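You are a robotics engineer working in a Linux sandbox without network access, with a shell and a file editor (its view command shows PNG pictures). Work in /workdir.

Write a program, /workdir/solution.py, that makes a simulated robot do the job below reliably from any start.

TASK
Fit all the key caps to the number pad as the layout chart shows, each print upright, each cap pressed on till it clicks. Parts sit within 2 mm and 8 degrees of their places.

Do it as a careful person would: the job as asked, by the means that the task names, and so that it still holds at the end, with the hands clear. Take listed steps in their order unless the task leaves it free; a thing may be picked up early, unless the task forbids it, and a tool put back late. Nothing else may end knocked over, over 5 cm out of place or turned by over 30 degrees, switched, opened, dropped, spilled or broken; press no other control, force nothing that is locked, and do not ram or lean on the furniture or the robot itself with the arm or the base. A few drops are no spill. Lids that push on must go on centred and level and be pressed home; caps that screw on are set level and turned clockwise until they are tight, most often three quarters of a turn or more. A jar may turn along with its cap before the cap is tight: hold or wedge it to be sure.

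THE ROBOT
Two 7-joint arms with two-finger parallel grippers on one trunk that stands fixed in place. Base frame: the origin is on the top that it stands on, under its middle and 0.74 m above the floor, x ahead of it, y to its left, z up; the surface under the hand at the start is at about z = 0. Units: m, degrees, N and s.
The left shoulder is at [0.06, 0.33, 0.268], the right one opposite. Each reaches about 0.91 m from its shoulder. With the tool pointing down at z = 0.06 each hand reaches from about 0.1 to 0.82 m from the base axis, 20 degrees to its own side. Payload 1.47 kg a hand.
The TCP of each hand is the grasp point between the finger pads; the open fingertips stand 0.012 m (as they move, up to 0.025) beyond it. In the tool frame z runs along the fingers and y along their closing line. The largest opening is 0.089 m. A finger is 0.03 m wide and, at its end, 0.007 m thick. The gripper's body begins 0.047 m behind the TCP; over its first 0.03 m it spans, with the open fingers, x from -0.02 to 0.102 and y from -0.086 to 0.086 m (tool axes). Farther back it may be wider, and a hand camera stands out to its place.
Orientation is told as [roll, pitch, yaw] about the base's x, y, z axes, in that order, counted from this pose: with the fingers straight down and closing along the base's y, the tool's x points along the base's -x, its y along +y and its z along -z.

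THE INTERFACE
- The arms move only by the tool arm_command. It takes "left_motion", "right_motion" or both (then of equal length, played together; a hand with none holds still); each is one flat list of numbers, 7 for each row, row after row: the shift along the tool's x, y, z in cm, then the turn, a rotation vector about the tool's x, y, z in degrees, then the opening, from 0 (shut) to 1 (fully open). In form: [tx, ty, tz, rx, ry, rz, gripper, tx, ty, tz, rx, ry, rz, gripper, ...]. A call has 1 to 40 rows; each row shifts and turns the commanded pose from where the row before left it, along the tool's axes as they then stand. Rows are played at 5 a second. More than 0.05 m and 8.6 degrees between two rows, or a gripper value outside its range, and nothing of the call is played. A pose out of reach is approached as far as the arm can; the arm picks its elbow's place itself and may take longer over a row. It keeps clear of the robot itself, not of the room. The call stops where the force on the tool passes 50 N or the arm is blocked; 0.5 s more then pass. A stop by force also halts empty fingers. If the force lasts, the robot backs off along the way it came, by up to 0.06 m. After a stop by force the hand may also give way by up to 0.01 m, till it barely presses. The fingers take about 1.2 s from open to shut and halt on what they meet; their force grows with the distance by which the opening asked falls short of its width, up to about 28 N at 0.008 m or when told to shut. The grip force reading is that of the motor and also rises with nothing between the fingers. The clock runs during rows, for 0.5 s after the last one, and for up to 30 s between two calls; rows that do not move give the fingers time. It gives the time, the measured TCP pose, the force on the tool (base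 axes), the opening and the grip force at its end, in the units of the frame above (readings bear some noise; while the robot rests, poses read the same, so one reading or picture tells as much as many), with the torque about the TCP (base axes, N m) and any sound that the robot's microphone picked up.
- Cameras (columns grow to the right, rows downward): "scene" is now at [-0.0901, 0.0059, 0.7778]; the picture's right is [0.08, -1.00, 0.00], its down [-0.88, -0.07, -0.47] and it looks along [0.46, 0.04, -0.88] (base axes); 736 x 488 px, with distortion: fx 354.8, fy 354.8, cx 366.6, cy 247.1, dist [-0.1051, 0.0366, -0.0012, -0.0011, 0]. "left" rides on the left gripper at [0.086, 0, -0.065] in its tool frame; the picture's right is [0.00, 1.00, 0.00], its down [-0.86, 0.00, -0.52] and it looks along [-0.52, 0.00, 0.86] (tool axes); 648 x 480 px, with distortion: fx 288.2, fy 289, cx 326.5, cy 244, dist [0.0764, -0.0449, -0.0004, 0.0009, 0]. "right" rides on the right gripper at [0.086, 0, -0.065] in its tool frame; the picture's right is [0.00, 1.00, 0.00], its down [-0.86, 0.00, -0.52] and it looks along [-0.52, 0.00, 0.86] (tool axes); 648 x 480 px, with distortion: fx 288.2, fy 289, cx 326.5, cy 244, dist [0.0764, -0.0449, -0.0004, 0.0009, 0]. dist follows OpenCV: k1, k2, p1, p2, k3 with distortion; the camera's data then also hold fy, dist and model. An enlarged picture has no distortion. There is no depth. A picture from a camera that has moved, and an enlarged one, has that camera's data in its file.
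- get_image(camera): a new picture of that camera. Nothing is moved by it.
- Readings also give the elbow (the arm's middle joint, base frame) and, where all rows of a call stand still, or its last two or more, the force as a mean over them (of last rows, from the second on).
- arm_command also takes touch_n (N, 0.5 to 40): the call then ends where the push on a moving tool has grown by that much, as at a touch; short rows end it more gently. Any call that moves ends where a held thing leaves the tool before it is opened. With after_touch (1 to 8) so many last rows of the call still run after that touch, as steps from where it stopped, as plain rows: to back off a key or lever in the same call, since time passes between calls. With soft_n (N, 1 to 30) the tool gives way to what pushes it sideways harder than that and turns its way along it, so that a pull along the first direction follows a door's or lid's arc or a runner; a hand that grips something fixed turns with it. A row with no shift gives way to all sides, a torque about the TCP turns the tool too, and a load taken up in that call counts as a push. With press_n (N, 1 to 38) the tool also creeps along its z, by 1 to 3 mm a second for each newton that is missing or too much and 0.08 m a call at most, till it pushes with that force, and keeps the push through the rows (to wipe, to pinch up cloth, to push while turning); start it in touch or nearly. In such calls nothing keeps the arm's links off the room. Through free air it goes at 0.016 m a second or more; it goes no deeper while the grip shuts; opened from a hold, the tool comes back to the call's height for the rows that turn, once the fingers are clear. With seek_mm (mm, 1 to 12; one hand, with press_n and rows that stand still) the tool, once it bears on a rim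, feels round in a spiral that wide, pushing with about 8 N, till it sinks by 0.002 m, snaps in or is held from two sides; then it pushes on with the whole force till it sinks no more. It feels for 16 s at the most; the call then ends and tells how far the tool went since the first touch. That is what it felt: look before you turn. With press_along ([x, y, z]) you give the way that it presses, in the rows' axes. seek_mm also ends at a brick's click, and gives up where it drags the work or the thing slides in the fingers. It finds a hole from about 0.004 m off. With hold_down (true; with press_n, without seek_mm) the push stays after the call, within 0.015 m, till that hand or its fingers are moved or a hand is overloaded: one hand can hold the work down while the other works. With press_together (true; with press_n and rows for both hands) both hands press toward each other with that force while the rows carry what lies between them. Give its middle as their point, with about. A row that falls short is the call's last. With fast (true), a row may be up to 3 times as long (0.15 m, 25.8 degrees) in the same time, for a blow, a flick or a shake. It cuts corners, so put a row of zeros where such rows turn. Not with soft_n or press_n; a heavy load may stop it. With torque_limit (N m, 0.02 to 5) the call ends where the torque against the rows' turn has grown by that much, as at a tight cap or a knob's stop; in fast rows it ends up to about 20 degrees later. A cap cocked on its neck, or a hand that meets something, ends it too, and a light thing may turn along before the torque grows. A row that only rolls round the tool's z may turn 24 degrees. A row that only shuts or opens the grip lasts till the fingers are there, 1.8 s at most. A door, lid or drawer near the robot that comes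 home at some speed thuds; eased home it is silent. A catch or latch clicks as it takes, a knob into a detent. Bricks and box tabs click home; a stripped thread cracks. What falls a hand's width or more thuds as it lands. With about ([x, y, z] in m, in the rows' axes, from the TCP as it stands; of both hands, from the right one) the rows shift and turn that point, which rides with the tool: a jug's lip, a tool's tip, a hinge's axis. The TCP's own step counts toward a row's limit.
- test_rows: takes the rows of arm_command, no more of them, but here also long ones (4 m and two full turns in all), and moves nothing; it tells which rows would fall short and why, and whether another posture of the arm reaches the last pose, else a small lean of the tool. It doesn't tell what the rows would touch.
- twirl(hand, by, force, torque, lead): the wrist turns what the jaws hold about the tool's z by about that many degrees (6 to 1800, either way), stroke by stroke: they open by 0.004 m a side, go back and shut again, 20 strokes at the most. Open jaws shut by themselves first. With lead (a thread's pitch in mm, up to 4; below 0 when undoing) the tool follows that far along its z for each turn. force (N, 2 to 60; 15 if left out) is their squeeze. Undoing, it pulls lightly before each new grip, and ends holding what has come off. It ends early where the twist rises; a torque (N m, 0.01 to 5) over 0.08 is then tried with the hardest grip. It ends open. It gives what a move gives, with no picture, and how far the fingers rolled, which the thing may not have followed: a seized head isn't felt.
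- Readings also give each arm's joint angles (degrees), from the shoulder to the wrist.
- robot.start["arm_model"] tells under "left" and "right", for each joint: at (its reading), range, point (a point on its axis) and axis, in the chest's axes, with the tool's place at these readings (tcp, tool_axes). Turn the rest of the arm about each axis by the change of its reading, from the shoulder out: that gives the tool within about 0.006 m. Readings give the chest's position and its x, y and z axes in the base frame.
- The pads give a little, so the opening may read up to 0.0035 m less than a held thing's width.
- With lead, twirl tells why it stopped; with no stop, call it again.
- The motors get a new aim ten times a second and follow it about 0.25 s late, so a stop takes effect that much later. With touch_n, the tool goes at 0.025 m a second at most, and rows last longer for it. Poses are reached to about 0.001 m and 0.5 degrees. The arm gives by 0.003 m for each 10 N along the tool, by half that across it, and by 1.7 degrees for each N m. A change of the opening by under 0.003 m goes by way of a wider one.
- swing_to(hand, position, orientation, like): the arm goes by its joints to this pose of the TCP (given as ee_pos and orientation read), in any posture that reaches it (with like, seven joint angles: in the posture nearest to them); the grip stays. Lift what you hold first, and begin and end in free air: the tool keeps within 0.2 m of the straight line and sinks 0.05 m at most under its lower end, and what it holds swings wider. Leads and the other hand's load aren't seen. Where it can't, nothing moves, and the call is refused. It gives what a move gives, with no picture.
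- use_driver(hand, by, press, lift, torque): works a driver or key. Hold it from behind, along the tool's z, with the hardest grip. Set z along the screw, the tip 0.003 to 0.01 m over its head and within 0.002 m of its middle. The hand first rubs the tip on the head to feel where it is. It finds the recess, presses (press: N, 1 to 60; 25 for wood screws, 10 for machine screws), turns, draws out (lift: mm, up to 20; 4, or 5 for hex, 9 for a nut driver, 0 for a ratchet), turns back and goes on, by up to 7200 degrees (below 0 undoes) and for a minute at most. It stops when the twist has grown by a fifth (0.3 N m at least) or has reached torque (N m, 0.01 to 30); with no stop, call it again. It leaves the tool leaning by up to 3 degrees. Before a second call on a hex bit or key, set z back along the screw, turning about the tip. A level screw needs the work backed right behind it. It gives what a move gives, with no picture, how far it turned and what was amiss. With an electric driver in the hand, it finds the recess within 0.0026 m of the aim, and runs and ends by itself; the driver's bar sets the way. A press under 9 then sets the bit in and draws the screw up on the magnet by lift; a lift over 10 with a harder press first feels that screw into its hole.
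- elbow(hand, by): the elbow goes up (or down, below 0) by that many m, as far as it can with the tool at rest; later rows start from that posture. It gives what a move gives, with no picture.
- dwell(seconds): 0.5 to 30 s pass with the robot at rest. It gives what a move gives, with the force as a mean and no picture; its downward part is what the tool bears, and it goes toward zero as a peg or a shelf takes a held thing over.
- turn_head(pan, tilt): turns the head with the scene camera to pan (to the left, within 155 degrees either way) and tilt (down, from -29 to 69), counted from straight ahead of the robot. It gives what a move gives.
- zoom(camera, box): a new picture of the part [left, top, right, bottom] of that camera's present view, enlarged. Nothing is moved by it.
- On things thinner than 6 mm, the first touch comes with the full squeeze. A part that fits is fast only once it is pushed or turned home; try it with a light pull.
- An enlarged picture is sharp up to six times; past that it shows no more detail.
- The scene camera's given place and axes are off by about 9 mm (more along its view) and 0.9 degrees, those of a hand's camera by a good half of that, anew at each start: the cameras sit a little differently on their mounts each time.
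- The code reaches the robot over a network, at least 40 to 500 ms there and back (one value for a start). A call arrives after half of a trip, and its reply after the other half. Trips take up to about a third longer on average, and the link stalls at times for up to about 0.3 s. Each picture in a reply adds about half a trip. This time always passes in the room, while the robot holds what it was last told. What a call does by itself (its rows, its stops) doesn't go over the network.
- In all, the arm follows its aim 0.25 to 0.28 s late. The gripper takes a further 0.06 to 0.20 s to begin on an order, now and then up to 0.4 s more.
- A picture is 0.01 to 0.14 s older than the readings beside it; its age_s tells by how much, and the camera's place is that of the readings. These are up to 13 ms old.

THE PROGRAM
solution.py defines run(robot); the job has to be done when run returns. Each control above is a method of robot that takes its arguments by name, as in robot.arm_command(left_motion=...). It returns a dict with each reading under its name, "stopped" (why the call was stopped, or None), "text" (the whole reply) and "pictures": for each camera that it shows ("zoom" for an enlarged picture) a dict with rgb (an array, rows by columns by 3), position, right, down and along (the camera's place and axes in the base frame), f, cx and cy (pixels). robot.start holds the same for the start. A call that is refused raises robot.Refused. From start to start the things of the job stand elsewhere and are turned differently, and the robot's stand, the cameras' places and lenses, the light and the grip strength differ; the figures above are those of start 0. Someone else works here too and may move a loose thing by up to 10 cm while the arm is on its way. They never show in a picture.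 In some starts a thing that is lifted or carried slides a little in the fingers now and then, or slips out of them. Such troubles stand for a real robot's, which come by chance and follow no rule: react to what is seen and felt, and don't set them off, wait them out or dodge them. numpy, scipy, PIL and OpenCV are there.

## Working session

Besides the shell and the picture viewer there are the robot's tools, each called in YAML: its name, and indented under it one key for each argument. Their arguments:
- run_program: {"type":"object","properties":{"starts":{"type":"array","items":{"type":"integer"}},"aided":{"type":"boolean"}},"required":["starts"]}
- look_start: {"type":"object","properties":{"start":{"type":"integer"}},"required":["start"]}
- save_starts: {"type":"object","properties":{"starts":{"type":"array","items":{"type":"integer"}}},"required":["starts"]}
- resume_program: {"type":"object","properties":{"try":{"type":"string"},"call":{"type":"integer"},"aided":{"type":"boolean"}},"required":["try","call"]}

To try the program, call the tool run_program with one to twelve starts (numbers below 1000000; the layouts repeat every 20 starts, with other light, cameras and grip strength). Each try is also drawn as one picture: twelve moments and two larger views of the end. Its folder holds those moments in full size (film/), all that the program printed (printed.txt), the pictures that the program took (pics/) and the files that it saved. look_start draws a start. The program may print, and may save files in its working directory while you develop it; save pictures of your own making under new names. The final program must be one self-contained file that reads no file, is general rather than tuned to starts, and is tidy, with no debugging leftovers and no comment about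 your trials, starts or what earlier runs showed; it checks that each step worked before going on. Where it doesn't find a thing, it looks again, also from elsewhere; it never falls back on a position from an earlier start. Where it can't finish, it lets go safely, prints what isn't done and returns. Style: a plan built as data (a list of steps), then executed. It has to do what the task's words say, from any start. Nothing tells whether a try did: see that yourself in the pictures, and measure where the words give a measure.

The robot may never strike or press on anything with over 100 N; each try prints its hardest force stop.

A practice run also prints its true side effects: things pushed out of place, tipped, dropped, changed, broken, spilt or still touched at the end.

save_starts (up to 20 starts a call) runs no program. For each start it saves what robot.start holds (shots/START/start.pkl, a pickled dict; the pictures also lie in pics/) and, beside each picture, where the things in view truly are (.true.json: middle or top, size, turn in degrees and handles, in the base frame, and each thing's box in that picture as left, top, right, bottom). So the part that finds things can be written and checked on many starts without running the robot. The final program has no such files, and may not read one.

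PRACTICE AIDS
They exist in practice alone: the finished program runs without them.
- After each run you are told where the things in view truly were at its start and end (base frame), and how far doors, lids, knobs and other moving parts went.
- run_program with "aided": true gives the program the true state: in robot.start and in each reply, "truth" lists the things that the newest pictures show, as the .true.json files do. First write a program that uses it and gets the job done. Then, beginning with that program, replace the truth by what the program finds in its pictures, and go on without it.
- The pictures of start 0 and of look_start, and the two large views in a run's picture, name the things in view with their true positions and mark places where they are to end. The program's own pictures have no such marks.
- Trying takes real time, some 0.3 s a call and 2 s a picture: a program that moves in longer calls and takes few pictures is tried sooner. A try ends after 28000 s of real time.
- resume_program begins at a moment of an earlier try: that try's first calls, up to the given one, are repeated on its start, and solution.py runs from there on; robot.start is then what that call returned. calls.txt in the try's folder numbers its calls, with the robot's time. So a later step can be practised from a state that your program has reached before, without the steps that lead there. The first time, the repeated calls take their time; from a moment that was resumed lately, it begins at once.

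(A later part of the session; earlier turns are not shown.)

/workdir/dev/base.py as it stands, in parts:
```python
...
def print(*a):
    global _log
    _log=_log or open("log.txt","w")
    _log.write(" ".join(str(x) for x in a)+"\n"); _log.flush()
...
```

```bash
cd /workdir && ls && ls dev runs && cat dev/base.py && cat solution.py | sed -n '/^def run/,$p' | head -120
```

```text
dev
pics
runs
shots
solution.py
start0
v
dev:
base.py
cal1.py
cal2.py
cal3.py
cal4.py
odd.py
sheet.py
show.py

runs:
002_start7
003_start0
004_start0
005_start0
006_start0
007_start0
008_start0
009_start100
009_start104
009_start107
009_start110
009_start112
009_start113
009_start114
009_start116
009_start118
009_start119
import numpy as np, cv2, time, pickle, os
_log=None
def print(*a):
    global _log
    _log=_log or open("log.txt","w")
    _log.write(" ".join(str(x) for x in a)+"\n"); _log.flush()
from scipy.spatial.transform import Rotation as Rot
R0=np.diag([-1.,1.,-1.])
def ori(roll=0,pitch=0,yaw=0): return Rot.from_euler('xyz',[roll,pitch,yaw],degrees=True).as_matrix()@R0
def pose(r,h): return np.array(r[h+'_ee_pos'],float), ori(*r[h+'_orientation'])
def rows_between(p0,Ra,p1,Rb,g,step=0.045,turn=8.0,nmin=1):
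    rv=Rot.from_matrix(Ra.T@Rb).as_rotvec(degrees=True)
    n=max(nmin,int(np.ceil(np.linalg.norm(p1-p0)/step)),int(np.ceil(np.linalg.norm(rv)/turn)))
    out=[];R=Ra
    for i in range(n):
        out.append(list(R.T@(p1-p0)/n*100)+list(rv/n)+[g])
        R=R@Rot.from_rotvec(rv/n,degrees=True).as_matrix()
    return out
class Bot:
    def __init__(s,robot):
        s.robot=robot; s.r=robot.start; s.g={'left':1.,'right':1.}; s.V=[]
        s.c={h:pose(s.r,h) for h in s.g}; s.seen=set(s.r)
    def cmd(s,h,rows,quiet=False,**kw):
        s.r=r=s.robot.arm_command(**{h+'_motion':[float(x) for r in rows for x in r]},**kw)
        p,R=s.c[h]
        for w in rows:
            p=p+R@np.array(w[:3])/100; R=R@Rot.from_rotvec(w[3:6],degrees=True).as_matrix()
        s.g[h]=rows[-1][6]
        m,Rm=pose(r,h)
        if r['stopped'] or 'press_n' in kw:
            d=R@np.array(rows[-1][:3]); d=d/np.linalg.norm(d) if np.linalg.norm(d)>0 else R[:,2]
            p=p+d*(d@(m-p))
        s.c[h]=(p,R)
        extra=[l for l in r['text'].split('\n') if not l.startswith(('left','right','time','chest','head','stops so'))]
        if not quiet or extra: print('%s %.1f'%(h[0],r['time']),np.round(m*1000,1),'e',np.round((m-p)*1000,1),r[h+'_orientation'],'F',r[h+'_ft_force'],'w',r[h+'_gripper_width'],r[h+'_finger_force'],[e[:50] for e in extra] or '')
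        return r
    def go(s,h,p,R,g=None,step=0.045,still=0,**kw):
        if g is None: g=s.g[h]
        p0,Ra=s.c[h]
        rows=rows_between(p0,Ra,np.array(p,float),R,g,step)+[[0]*6+[g]]*still
        for i in range(0,len(rows),40): s.cmd(h,rows[i:i+40],**kw)
        return s.r
    def fine(s,h,p,R,g=None,tol=0.0005,gain=0.6,quiet=True):
        p=np.array(p,float)
        s.go(h,p,R,g,quiet=quiet)
        for i in range(8):
            e=p-pose(s.r,h)[0]
            if np.linalg.norm(e)<tol*1.4: break
            s.go(h,s.c[h][0]+gain*e,R,quiet=quiet)
        print('fine',i,np.round(e*1000,1))
    def z(s,cam,box,tag):
        r=s.robot.zoom(camera=cam,box=[float(x) for x in box]); p=r['pictures']['zoom']
        [print('ZOOMTEXT',l) for l in r['text'].split('\n') if 'heard' in l]; s.V.append(dict(tag=tag,cam=cam,pic=p,r={k:v for k,v in s.r.items() if k not in('pictures','truth')},box=box,truth=r.get('truth'))); return r
    def save(s): pickle.dump(s.V,open('views.pkl','wb'))
def near(r,xy):
    t=min(r['truth'],key=lambda t:np.hypot(t['centre'][0]-xy[0],t['centre'][1]-xy[1])); return t
def proj(pic,P):
    d=np.asarray(P,float)-pic['position']
    x=d@pic['right']/(d@pic['along']); y=d@pic['down']/(d@pic['along'])
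    k=pic.get('dist')
    if k is not None:
        r2=x*x+y*y; s=1+k[0]*r2+k[1]*r2*r2
        x,y=x*s+2*k[2]*x*y+k[3]*(r2+2*x*x), y*s+k[2]*(r2+2*y*y)+2*k[3]*x*y
    return np.stack([pic['cx']+pic['f']*x,pic['cy']+pic.get('fy',pic['f'])*y],-1)
def tr(t): return (t['centre'],t['yaw'],t['tilt'],t['foot_top_z'])
def run(robot):
    b=Bot(robot); T=robot.start['truth']
    b.go('left',[0.3,0.47,0.33],ori(),0.33); b.go('right',[0.3,-0.47,0.33],ori(),0.33)
    sc=robot.start['pictures']['scene']
    def box(P,m=0):
        q=proj(sc,np.array(P,float)); return [max(0,q[:,0].min()-m),max(0,q[:,1].min()-m),min(736,q[:,0].max()+m),min(488,q[:,1].max()+m)]
    def rect(x0,x1,y0,y1,z0=0,z1=0.02): return [[x,y,z] for x in(x0,x1) for y in(y0,y1) for z in (z0,z1)]
    b.z('scene',box(rect(0.05,0.56,-0.46,0.46)),'all')
    for x0,x1 in ((0.06,0.33),(0.29,0.56)):
        for y0,y1 in ((-0.47,-0.13),(-0.17,0.17),(0.13,0.47)): b.z('scene',box(rect(x0,x1,y0,y1)),'tile')
    b.z('scene',box(rect(0.27,0.43,-0.09,0.09)),'scenepad')
    b.z('scene',box([[0.5,-0.2,0],[0.5,0.2,0],[0.62,0.2,0.23],[0.62,-0.2,0.23]]),'chart')
    C=np.array([0.345,0.0,0.035])
    for h,sg in (('right',-1),('left',1)):
        for yaw,pitch,dist in ((0,0,0.18),(90,25,0.17),(180,0,0.18)):
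            R=ori(0,0,sg*yaw)@Rot.from_euler('y',pitch,degrees=True).as_matrix()
            p=C-R@(np.array([0.086,0,-0.065])+np.array([-0.52,0,0.854])*dist)
            b.go(h,p,R,1)
            b.z(h,[326-150,244-111,326+150,244+111],'pad')
        b.go(h,[0.33,sg*0.1,0.15],ori(0,0,sg*90),0.33)
        mine=[(i,t) for i,t in enumerate(T) if t['centre'][1]*sg>0]
        odd=[x for x in mine if x[1]['centre'][2]<0.019]
        rest=[x for x in mine if x[1]['centre'][2]>=0.019]; np.random.shuffle(rest)
        for i,t in odd+rest[:4]:
            c=np.array(t['centre']); az=np.degrees(np.arctan2(c[1]-sg*0.33,c[0]-0.06))
            ys=((45,150) if c[0]<0.42 else (35,95)) if t['centre'][2]<0.019 else (np.random.uniform(35,95),)
            for y in ys:
                R=ori(0,0,az+sg*y)
                b.go(h,c+[0,0,0.08],R)
                b.z(h,[326-81,236-60,326+81,236+60],'cap'); b.V[-1]['t']=t; b.V[-1]['i']=i
            b.go(h,c+[0,0,0.10],ori(0,0,az+sg*90))
        b.go(h,[0.33,sg*0.2,0.2],ori(0,0,sg*45)); b.go(h,[0.3,sg*0.47,0.33],ori())
    b.V[0]['T']=T
    b.save()
```

```bash
cd /workdir && cat dev/show.py dev/cal1.py dev/cal4.py dev/odd.py; cat shots/0/pics/000_scene.true.json | head -c 2500
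```

```text
import sys,pickle,cv2,numpy as np
V=pickle.load(open(sys.argv[1],'rb'))
idx=eval(sys.argv[2]) if len(sys.argv)>2 else range(len(V))
n=int(sys.argv[3]) if len(sys.argv)>3 else 3
w=1296//n; hh=w*480//648
ims=[]
for i in idx:
    v=V[i]; im=cv2.resize(v['pic']['rgb'][:,:,::-1],(w,hh),interpolation=cv2.INTER_AREA); cv2.putText(im,f"{i} {v['tag']}",(5,18),0,0.55,(0,255,255),1); ims.append(im)
while len(ims)%n: ims.append(ims[0]*0)
cv2.imwrite('v/a.png',np.vstack([np.hstack(ims[i:i+n]) for i in range(0,len(ims),n)]))
import sys; sys.path.insert(0,'dev')
from base import *
from scipy.optimize import least_squares, linear_sum_assignment
V=pickle.load(open('runs/004_start0/views.pkl','rb'))
# key: (col,row) centre
K=[(0,0),(1,0),(2,0),(3,0),(0,1),(1,1),(2,1),(3,1.5),(0,2),(1,2),(2,2),(0,3),(1,3),(2,3),(3,3.5),(.5,4),(2,4)]
G=np.array([[2-r,1.5-c,0] for c,r in K])
def blobs(rgb):
    f=rgb.astype(np.float32); red=(f[...,0]-0.5*(f[...,1]+f[...,2]))/(f.sum(2)/3+15)
    m=(red>0.25).astype(np.uint8); m=cv2.morphologyEx(m,cv2.MORPH_CLOSE,np.ones((3,3)))
    cs,_=cv2.findContours(m,cv2.RETR_EXTERNAL,cv2.CHAIN_APPROX_NONE)
    out=[]
    for c in cs:
        M=cv2.moments(c)
        if M['m00']>60: out.append((M['m10']/M['m00'],M['m01']/M['m00']))
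    return np.array(out),red
for v in V:
    v['b'],red=blobs(v['pic']['rgb'])
    P=np.array([0.35,0,0.035])+G*0.019
    q=proj(v['pic'],P); q+=v['b'].mean(0)-q.mean(0)
    i,j=linear_sum_assignment(((q[:,None]-v['b'][None])**2).sum(2)); v['i']=i; v['uv']=v['b'][j]
    p,R=pose(v['r'],v['cam']); pic=v['pic']
    Rc=np.stack([pic['right'],pic['down'],pic['along']],1)
    print(v['cam'],len(v['b']),np.round(R.T@(pic['position']-p)*1000,1),np.round(Rot.from_matrix(R.T@Rc).as_euler('xyz',degrees=True),2),pic['f'],pic['cx'],pic['cy'])
def res(x,mask):
    x=x*mask
    out=[]
    P=np.array([0.35,0,0.035])+x[:3]*1e-3+Rot.from_rotvec(x[3:6],degrees=True).apply(G*(0.019+x[6]*1e-3))
    for v in V:
        c=x[7:16] if v['cam']=='right' else x[16:25]; pic=v['pic']
        Rc=np.stack([pic['right'],pic['down'],pic['along']],1)
        d=Rot.from_rotvec(c[3:6],degrees=True).inv().apply((P[v['i']]-pic['position'])@Rc-c[:3]*1e-3)
        uv=np.array([pic['cx'],pic['cy']])+pic['f']*(1+c[6]/100)*d[:,:2]/d[:,2:]*[1,1+c[7]/100]
        out.append((uv-v['uv']).ravel())
    return out
for name,mask in (('free',np.ones(25)),('nof',np.array([1]*7+([1]*6+[0]*3)*2))):
    s=least_squares(lambda x:np.concatenate(res(x,mask)+[x*1e-4]),np.zeros(25))
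    print(name,np.round(s.x[:7],3),'\n',np.round(s.x[7:16],3),'\n',np.round(s.x[16:],3))
    for r in res(s.x,mask): r=r.reshape(-1,2); print(np.round(r.mean(0),2),np.round(r.std(0),2),end=' | ')
    print()
import sys,glob; sys.path.insert(0,'dev')
from base import ori,pose,proj,Rot,np,cv2,pickle
from scipy.optimize import least_squares, linear_sum_assignment
from scipy.sparse import lil_matrix
np.set_printoptions(suppress=True,linewidth=170,precision=2)
src=open('dev/cal1.py').read()
exec(src[src.index('K=['):src.index('for v in V:')])
a=np.radians(31.13)
RC=np.array([[0,1,0],[-np.cos(a),0,-np.sin(a)],[-np.sin(a),0,np.cos(a)]]).T
sets=[]
for d in ['runs/004_start0']+sorted(glob.glob('runs/009_*')):
    V=pickle.load(open(d+'/views.pkl','rb'))
    for h in ('right','left'):
        S=[]
        for v in V:
            if v['tag']!='pad' or v['cam']!=h: continue
            b,_=blobs(v['pic']['rgb'])
            if len(b)!=17: continue
            q=proj(v['pic'],np.array([0.345,0,0.035])+G*0.019); 
            p,R=pose(v['r'],h); pic=v['pic']
            rays=np.c_[(b-[pic['cx'],pic['cy']])/pic['f'],np.ones(17)]@(R@RC).T; c=p+R@[.086,0,-.065]
            W=c+rays*((0.035-c[2])/rays[:,2:])
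            i,j=linear_sum_assignment((((G*0.019+W.mean(0))[:,None]-W[None])**2).sum(2))
            S.append((p,R,pic['f'],np.array([pic['cx'],pic['cy']]),b[j],W.mean(0)))
        print(d[-8:],h,len(S),end='; ')
        if len(S)>=3 and np.ptp([s[1][0,0] for s in S])>1: sets.append((d[-4:]+h,S))
def res1(x,S,g):
    out=[]
    P=np.array([0.345,0,0.035])+x[:3]*1e-3+Rot.from_euler('z',x[3],degrees=True).apply(G*g[0]*1e-3)
    for p,R,f,c,b,_ in S:
        Rc=R@RC@Rot.from_rotvec(x[7:10],degrees=True).as_matrix(); pc=p+R@([.086,0,-.065]+x[4:7]*1e-3)
        s=np.linalg.norm((pc-P)[:,:2],axis=1)/(pc-P)[:,2]
        d=(P+np.outer(s*g[1]*1e-3,[0,0,1])-pc)@Rc
        out.append(c+f*d[:,:2]/d[:,2:]-b)
    return np.array(out)
for g in ((19.05,0),(19.05,0.5),(19.05,1),(19.0,0.5),(19.1,0.5)):
    X=[];E=[]
    for n,S in sets:
        def r(x):
            e=res1(x,S,g); m=e.mean(1,keepdims=True)
            return np.r_[((e-m)/0.2).ravel(),(m/0.8).ravel(),x[4:7]/4,x[7:]/0.6]
        s=least_squares(r,np.zeros(10)); X.append(s.x); e=res1(s.x,S,g); E.append([(e-e.mean(1,keepdims=True)).std(),e.mean(1).std()])
    X=np.array(X); print('\n',g,'z',X[:,2].mean().round(2),X[:,2].std().round(2),'res',np.mean(E,0).round(3),'mount mean',X[:,4:].mean(0))
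    if g==(19.05,0.5):
        for (n,S),x in zip(sets,X): print(n,x)
import pickle,glob,cv2,numpy as np
ims=[]
for d in sorted(glob.glob('runs/009_*')):
    V=pickle.load(open(d+'/views.pkl','rb')); seen=set()
    for v in V:
        if v['tag']=='cap' and v['t']['centre'][2]<0.019 and v['i'] not in seen:
            seen.add(v['i']); im=cv2.resize(v['pic']['rgb'][:,:,::-1],(260,192),interpolation=cv2.INTER_AREA)
            cv2.putText(im,f"{d[-3:]} {v['i']} t{v['t']['tilt']}",(3,14),0,0.45,(0,0,255),1); ims.append(im)
while len(ims)%5: ims.append(ims[0]*0)
cv2.imwrite('v/a.png',np.vstack([np.hstack(ims[i:i+5]) for i in range(0,len(ims),5)]))
{"time_s": 0.0, "things": [{"name": "key cap", "centre": [0.31, 0.343, 0.006], "size": [0.018, 0.018, 0.012], "yaw": -60.0, "tilt": 0, "foot_top_z": [0.0, 0.013], "box": [248, 241, 255, 250]}, {"name": "key cap", "centre": [0.452, 0.304, 0.02], "size": [0.018, 0.018, 0.012], "yaw": -134.0, "tilt": 0, "foot_top_z": [0.014, 0.027], "box": [272, 193, 281, 202]}, {"name": "key cap", "centre": [0.351, -0.198, 0.02], "size": [0.018, 0.018, 0.012], "yaw": -80.0, "tilt": 0, "foot_top_z": [0.014, 0.027], "box": [461, 237, 470, 245]}, {"name": "key cap", "centre": [0.485, 0.055, 0.02], "size": [0.018, 0.018, 0.012], "yaw": 170.0, "tilt": 0, "foot_top_z": [0.014, 0.027], "box": [365, 189, 373, 196]}, {"name": "key cap", "centre": [0.216, -0.202, 0.02], "size": [0.018, 0.018, 0.012], "yaw": 74.0, "tilt": 0, "foot_top_z": [0.014, 0.027], "box": [465, 287, 475, 297]}, {"name": "key cap", "centre": [0.286, 0.184, 0.02], "size": [0.018, 0.018, 0.012], "yaw": -43.0, "tilt": 0, "foot_top_z": [0.014, 0.027], "box": [306, 251, 316, 260]}, {"name": "key cap", "centre": [0.224, 0.034, 0.02], "size": [0.018, 0.018, 0.012], "yaw": 55.0, "tilt": 0, "foot_top_z":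 [0.014, 0.027], "box": [365, 278, 374, 287]}, {"name": "key cap", "centre": [0.204, -0.017, 0.02], "size": [0.018, 0.037, 0.012], "yaw": 121.0, "tilt": 0, "foot_top_z": [0.014, 0.027], "box": [384, 284, 398, 300]}, {"name": "key cap", "centre": [0.295, 0.071, 0.02], "size": [0.018, 0.018, 0.012], "yaw": 104.0, "tilt": 0, "foot_top_z": [0.014, 0.027], "box": [353, 251, 360, 259]}, {"name": "key cap", "centre": [0.343, 0.239, 0.02], "size": [0.018, 0.018, 0.012], "yaw": -81.0, "tilt": 0, "foot_top_z": [0.014, 0.027], "box": [289, 230, 297, 237]}, {"name": "key cap", "centre": [0.477, -0.041, 0.02], "size": [0.018, 0.018, 0.012], "yaw": -62.0, "tilt": 0, "foot_top_z": [0.014, 0.027], "box": [401, 192, 409, 201]}, {"name": "key cap", "centre": [0.461, 0.202, 0.02], "size": [0.018, 0.018, 0.012], "yaw": -111.0, "tilt": 0, "foot_top_z": [0.014, 0.027], "box": [310, 192, 319, 201]}, {"name": "key cap", "centre": [0.399, 0.102, 0.02], "size": [0.018, 0.018, 0.012], "yaw": -80.0, "tilt": 0, "foot_top_z": [0.014, 0.027], "box": [345, 214, 352, 223]}, {"name": "key cap", "centre": [0.257, -0.145, 0.02], "size": [0.018, 0.018, 0.012], "yaw": -46.0, "tilt": 0, "foot_top_z": [0.014, 0.027], "box": [441, 269, 451, 280]}, {"name": "key cap", "centre": [0.265, -0.318, 0.02], "size": [0.018, 0.037, 0.012], "yaw": -67.0, "tilt": 0, "foot_top
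```

```bash
cd /workdir && python dev/show.py runs/009_start104/views.pkl "range(0,12)" 3 && cp v/a.png v/a1.png && python dev/odd.py && cp v/a.png v/a2.png; python - <<'E'
import json,glob
for s in range(20):
    T=json.load(open(f'/workdir/shots/{s}/pics/000_scene.true.json'))['things']
    caps=[t for t in T if t['name']=='key cap']
    print(s,len(caps),[t['name'] for t in T if t['name']!='key cap'],[(i,t['tilt'],t['centre'][:2]) for i,t in enumerate(caps) if t['centre'][2]<0.019 or t['tilt']>2])
E
```

```text
0 16 [] [(0, 0, [0.31, 0.343]), (15, 97, [0.163, -0.093])]
1 16 [] [(3, 0, [0.349, 0.348]), (6, 0, [0.316, -0.363])]
2 16 [] []
3 16 [] []
4 16 [] [(7, 180, [0.148, 0.236]), (10, 0, [0.403, 0.394]), (14, 180, [0.384, -0.308])]
5 16 [] []
6 16 [] [(14, 180, [0.303, -0.315])]
7 16 [] [(1, 0, [0.166, -0.055]), (5, 180, [0.151, 0.083]), (15, 27, [0.395, -0.394])]
8 16 [] [(5, 97, [0.159, 0.117])]
9 16 [] []
10 16 [] [(8, 97, [0.378, -0.398]), (14, 97, [0.414, -0.405])]
11 16 [] [(4, 0, [0.248, -0.344])]
12 16 [] [(10, 97, [0.112, 0.158]), (14, 27, [0.203, -0.345])]
13 16 [] [(4, 97, [0.161, -0.218]), (7, 0, [0.252, 0.295])]
14 16 [] [(1, 97, [0.4, 0.351]), (5, 180, [0.213, 0.364]), (11, 0, [0.167, 0.096]), (12, 97, [0.156, -0.191]), (13, 97, [0.369, -0.347])]
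15 16 [] [(12, 0, [0.17, -0.093])]
16 16 [] [(5, 0, [0.119, 0.028]), (11, 97, [0.279, 0.401]), (15, 97, [0.116, -0.101])]
17 16 [] [(2, 0, [0.163, -0.028]), (13, 97, [0.388, -0.394])]
18 16 [] [(7, 31, [0.171, 0.096])]
19 16 [] [(1, 0, [0.399, 0.293]), (4, 97, [0.345, -0.399]), (9, 97, [0.172, -0.19])]
```

View /workdir/v/a1.png

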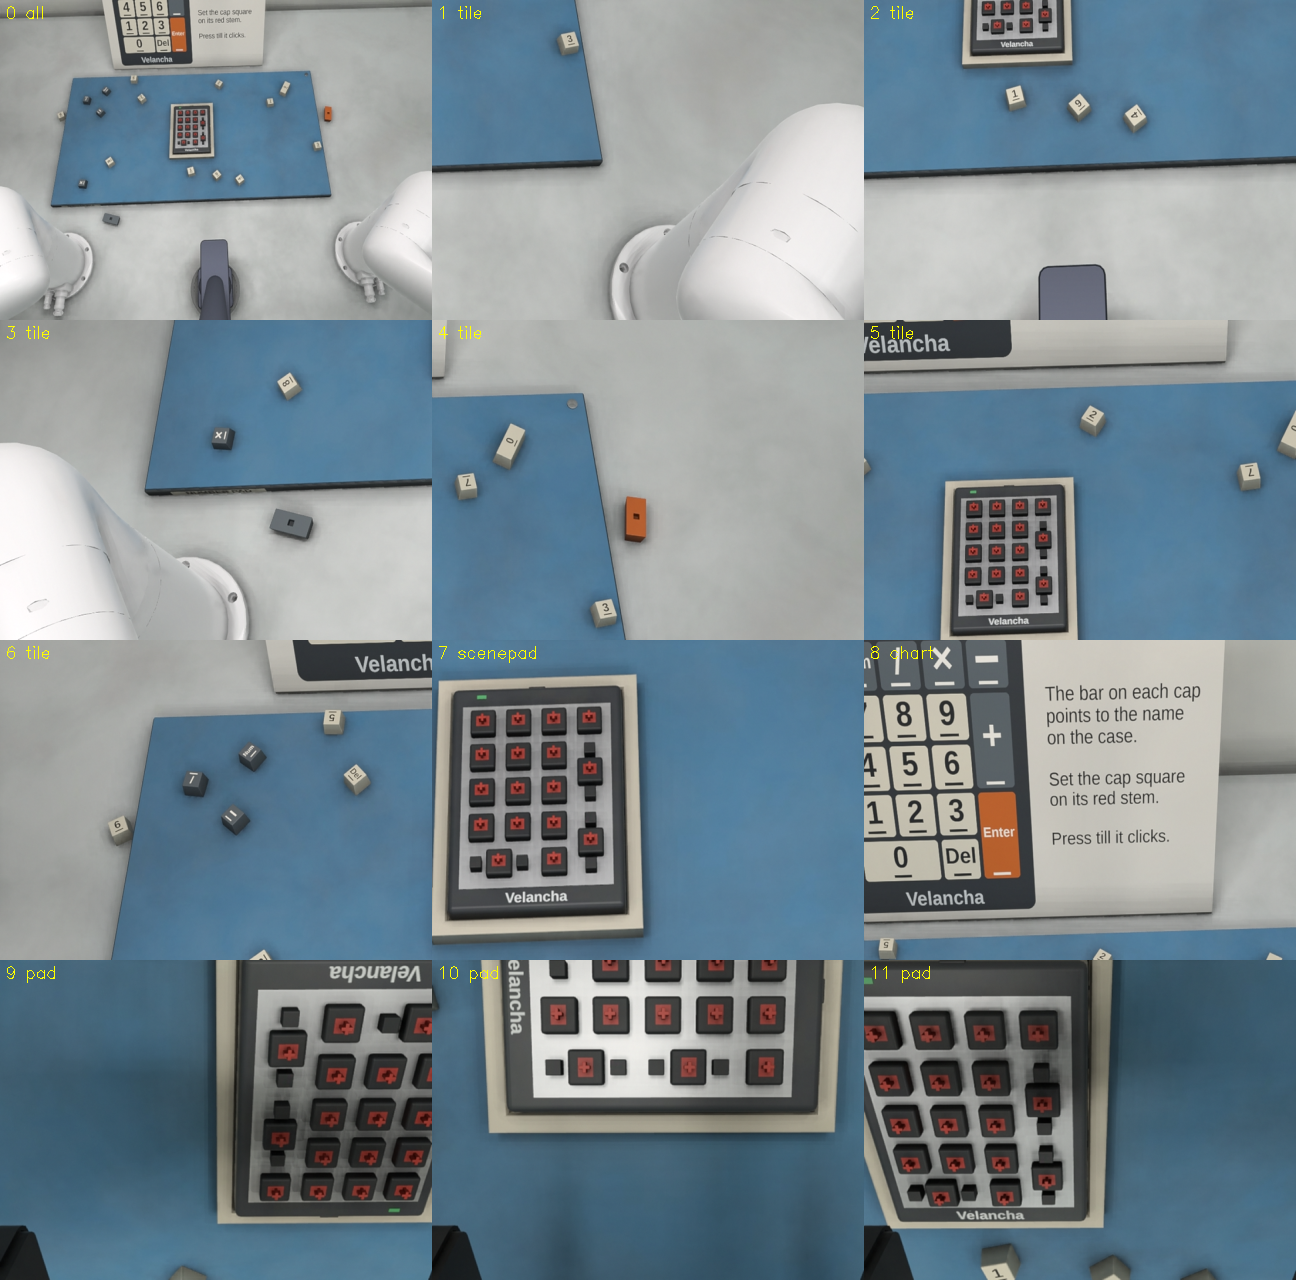

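View /workdir/v/a2.png

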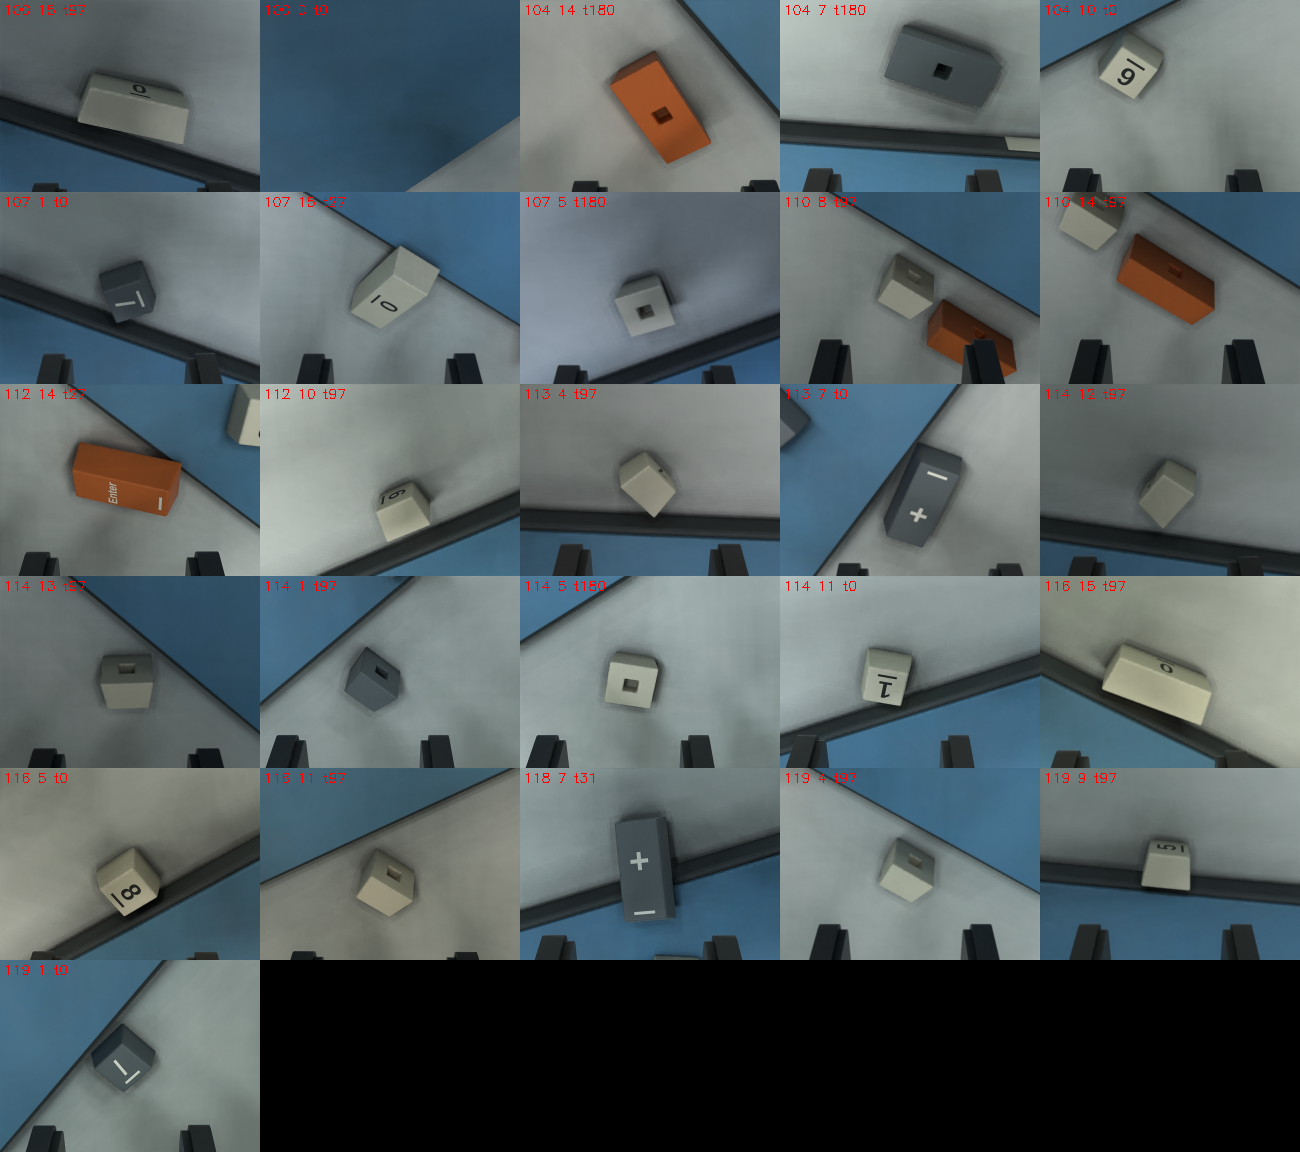

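```bash
cd /workdir && python - <<'E'
import pickle
for d in ('006','007','008'):
    V=pickle.load(open(f'runs/{d}_start0/views.pkl','rb')); print(d,[(i,v['tag']) for i,v in enumerate(V)])
E
python dev/show.py runs/007_start0/views.pkl "range(0,8)" 4; cp v/a.png v/a1.png; ls runs/007_start0 runs/007_start0/film runs/003_start0/pics | head -60
```

```text
006 [(0, 'above'), (1, 'above'), (2, 'grip'), (3, 'over'), (4, 'touch'), (5, 'pressed'), (6, 'after'), (7, 'above'), (8, 'above'), (9, 'grip'), (10, 'over'), (11, 'touch'), (12, 'after'), (13, 'after'), (14, 'above'), (15, 'above'), (16, 'grip'), (17, 'over'), (18, 'touch'), (19, 'pressed'), (20, 'after')]
007 [(0, 'after'), (1, 'pull'), (2, 'above'), (3, 'above'), (4, 'over'), (5, 'touch'), (6, 'after'), (7, 'after'), (8, 'above'), (9, 'above'), (10, 'over'), (11, 'touch'), (12, 'after'), (13, 'after'), (14, 'above'), (15, 'above'), (16, 'over'), (17, 'touch'), (18, 'after'), (19, 'after'), (20, 'above'), (21, 'above'), (22, 'over'), (23, 'touch'), (24, 'after'), (25, 'after'), (26, 'above'), (27, 'above'), (28, 'over'), (29, 'touch'), (30, 'after'), (31, 'after')]
008 [(0, 'above'), (1, 'above'), (2, 'touch'), (3, 'dropped'), (4, 'after'), (5, 'above'), (6, 'above'), (7, 'touch'), (8, 'dropped'), (9, 'after'), (10, 'above'), (11, 'above'), (12, 'touch'), (13, 'dropped'), (14, 'after'), (15, 'above'), (16, 'above'), (17, 'touch'), (18, 'dropped'), (19, 'after'), (20, 'above'), (21, 'above'), (22, 'touch'), (23, 'dropped'), (24, 'after'), (25, 'above'), (26, 'above'), (27, 'touch'), (28, 'dropped'), (29, 'after'), (30, 'above'), (31, 'above'), (32, 'touch'), (33, 'dropped'), (34, 'after'), (35, 'above'), (36, 'above'), (37, 'touch'), (38, 'dropped'), (39, 'after'), (40, 'above'), (41, 'above'), (42, 'touch'), (43, 'dropped'),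 (44, 'after')]
runs/003_start0/pics:
000_left.json
000_left.png
000_right.json
000_right.png
000_scene.json
000_scene.png
004_scene.json
004_scene.png
005_zoom.json
005_zoom.png
006_zoom.json
006_zoom.png
007_zoom.json
007_zoom.png
008_zoom.json
008_zoom.png
011_right.json
011_right.png
012_zoom.json
012_zoom.png
013_zoom.json
013_zoom.png
015_right.json
015_right.png
016_zoom.json
016_zoom.png
017_zoom.json
017_zoom.png
020_right.json
020_right.png
021_zoom.json
021_zoom.png
023_right.json
023_right.png
024_zoom.json
024_zoom.png

runs/007_start0:
calls.txt
film
film.png
log.txt
pics
printed.txt
solution.py
views.pkl

runs/007_start0/film:
00_0s.png
01_24s.png
02_47s.png
03_67s.png
04_93s.png
05_118s.png
06_151s.png
07_188s.png
08_235s.png
09_278s.png
10_345s.png
```

View /workdir/v/a1.png

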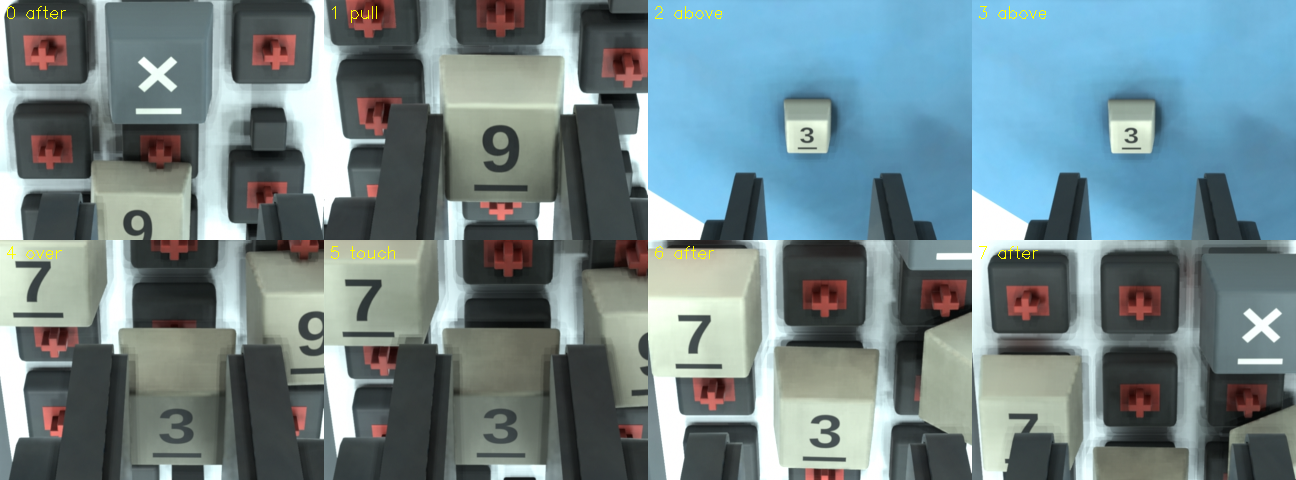

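View /workdir/start0/pics/000_scene.png

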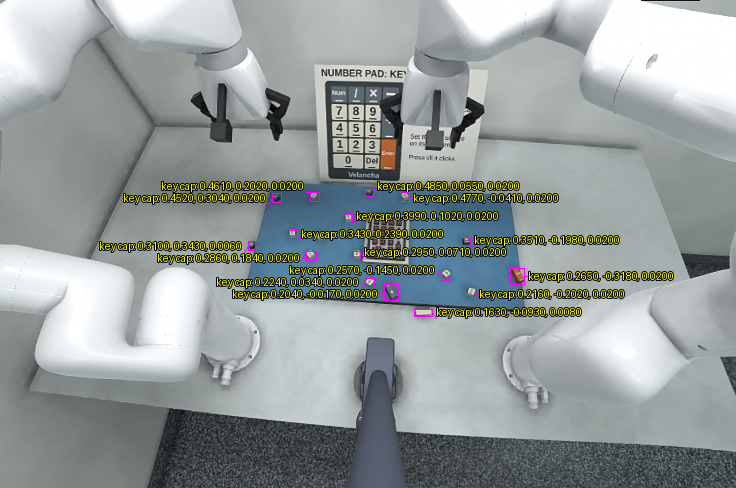

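```bash
cd /workdir && python - <<'E'
import json,glob,pickle,collections,numpy as np,cv2
c=collections.Counter()
for d in sorted(glob.glob('runs/009_*')):
    V=pickle.load(open(d+'/views.pkl','rb'))
    for t in V[0]['T']: c[tuple(t['foot_top_z'])]+=1
    print(d[-3:],np.round(V[0]['pic']['position'],3),np.round(V[0]['pic']['along'],3),np.round(V[3]['pic']['along'],3),V[0]['r'].get('head pan, tilt'),round(V[0]['pic']['f']),round(V[3]['pic']['f']))
print(c)
print(V[0]['r'].keys())
for n in ('005','006','007','008'): print(open(f'runs/003_start0/pics/{n}_zoom.json').read()[:400].replace('\n',''))
ims=[cv2.resize(cv2.imread(f'runs/003_start0/pics/{n}.png'),(640,422)) for n in ('004_scene','005_zoom','006_zoom','007_zoom')]
cv2.imwrite('v/a.png',np.vstack([np.hstack(ims[:2]),np.hstack(ims[2:])]))
ims=[]
for d in sorted(glob.glob('runs/009_*')):
    V=pickle.load(open(d+'/views.pkl','rb')); ims.append(cv2.resize(V[0]['pic']['rgb'][:,:,::-1],(480,317),interpolation=cv2.INTER_AREA))
cv2.imwrite('v/a1.png',np.vstack([np.hstack(ims[i:i+3]) for i in (0,4,7)]))
E
```

```text
100 [-0.091 -0.008  0.778] [ 0.46  -0.054 -0.886] [ 0.46  -0.054 -0.886] [-6.7, 62.4] 588 1265
104 [-0.091 -0.002  0.777] [ 0.456 -0.014 -0.89 ] [ 0.456 -0.014 -0.89 ] [-1.7, 62.8] 590 1432
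107 [-0.088 -0.016  0.781] [ 0.49  -0.108 -0.865] [ 0.49  -0.108 -0.865] [-12.4, 59.9] 582 1085
110 [-0.086 -0.031  0.788] [ 0.537 -0.224 -0.814] [ 0.537 -0.224 -0.814] [-22.6, 54.4] 516 888
112 [-0.094  0.002  0.774] [ 0.425  0.011 -0.905] [ 0.425  0.011 -0.905] [1.5, 64.8] 595 1444
113 [-0.09   0.004  0.778] [ 0.464  0.029 -0.886] [ 0.464  0.029 -0.886] [3.5, 62.3] 588 1384
114 [-0.092  0.006  0.776] [ 0.448  0.042 -0.893] [ 0.448  0.042 -0.893] [5.3, 63.2] 591 1360
116 [-0.094  0.004  0.774] [ 0.424  0.024 -0.906] [ 0.424  0.024 -0.906] [3.3, 64.9] 595 1406
118 [-0.091  0.001  0.777] [ 0.457  0.008 -0.889] [ 0.457  0.008 -0.889] [0.9, 62.8] 590 1438
119 [-0.09  -0.014  0.778] [ 0.467 -0.09  -0.879] [ 0.467 -0.09  -0.879] [-10.9, 61.6] 587 1140
Counter({(0.014, 0.027): 134, (-0.002, 0.018): 12, (0.0, 0.013): 11, (0.0, 0.028): 1, (0.0, 0.027): 1, (0.0, 0.031): 1})
dict_keys(['stopped', 'text', 'time', 'left_ee_pos', 'left_orientation', 'left_ft_force', 'left_wrist_torque', 'left_gripper_width', 'left_finger_force', 'left_joint angles', 'left_elbow', 'right_ee_pos', 'right_orientation', 'right_ft_force', 'right_wrist_torque', 'right_gripper_width', 'right_finger_force', 'right_joint angles', 'right_elbow', "right joints allow a turn about the tool's z of", 'chest position', 'chest axes', 'head pan, tilt'])
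{"position": [-0.0901, 0.0059, 0.7778], "right": [0.0834, -0.9965, 0.0], "down": [-0.8815, -0.0737, -0.4665], "along": [0.4649, 0.0389, -0.8845], "f": 1125.3, "cx": 255.5, "cy": 652.0, "age_s": 0.036}
{"position": [-0.0901, 0.0059, 0.7778], "right": [0.0834, -0.9965, 0.0], "down": [-0.8815, -0.0737, -0.4665], "along": [0.4649, 0.0389, -0.8845], "f": 2115.2, "cx": 250.6, "cy": 312.9, "age_s": 0.047}
{"position": [-0.0901, 0.0059, 0.7778], "right": [0.0834, -0.9965, 0.0], "down": [-0.8815, -0.0737, -0.4665], "along": [0.4649, 0.0389, -0.8845], "f": 848.5, "cx": 320.5, "cy": 235.4, "age_s": 0.031}
{"position": [-0.0901, 0.0059, 0.7778], "right": [0.0834, -0.9965, 0.0], "down": [-0.8815, -0.0737, -0.4665], "along": [0.4649, 0.0389, -0.8845], "f": 2821.2, "cx": -22.7, "cy": -182.7, "age_s": 0.032}
```

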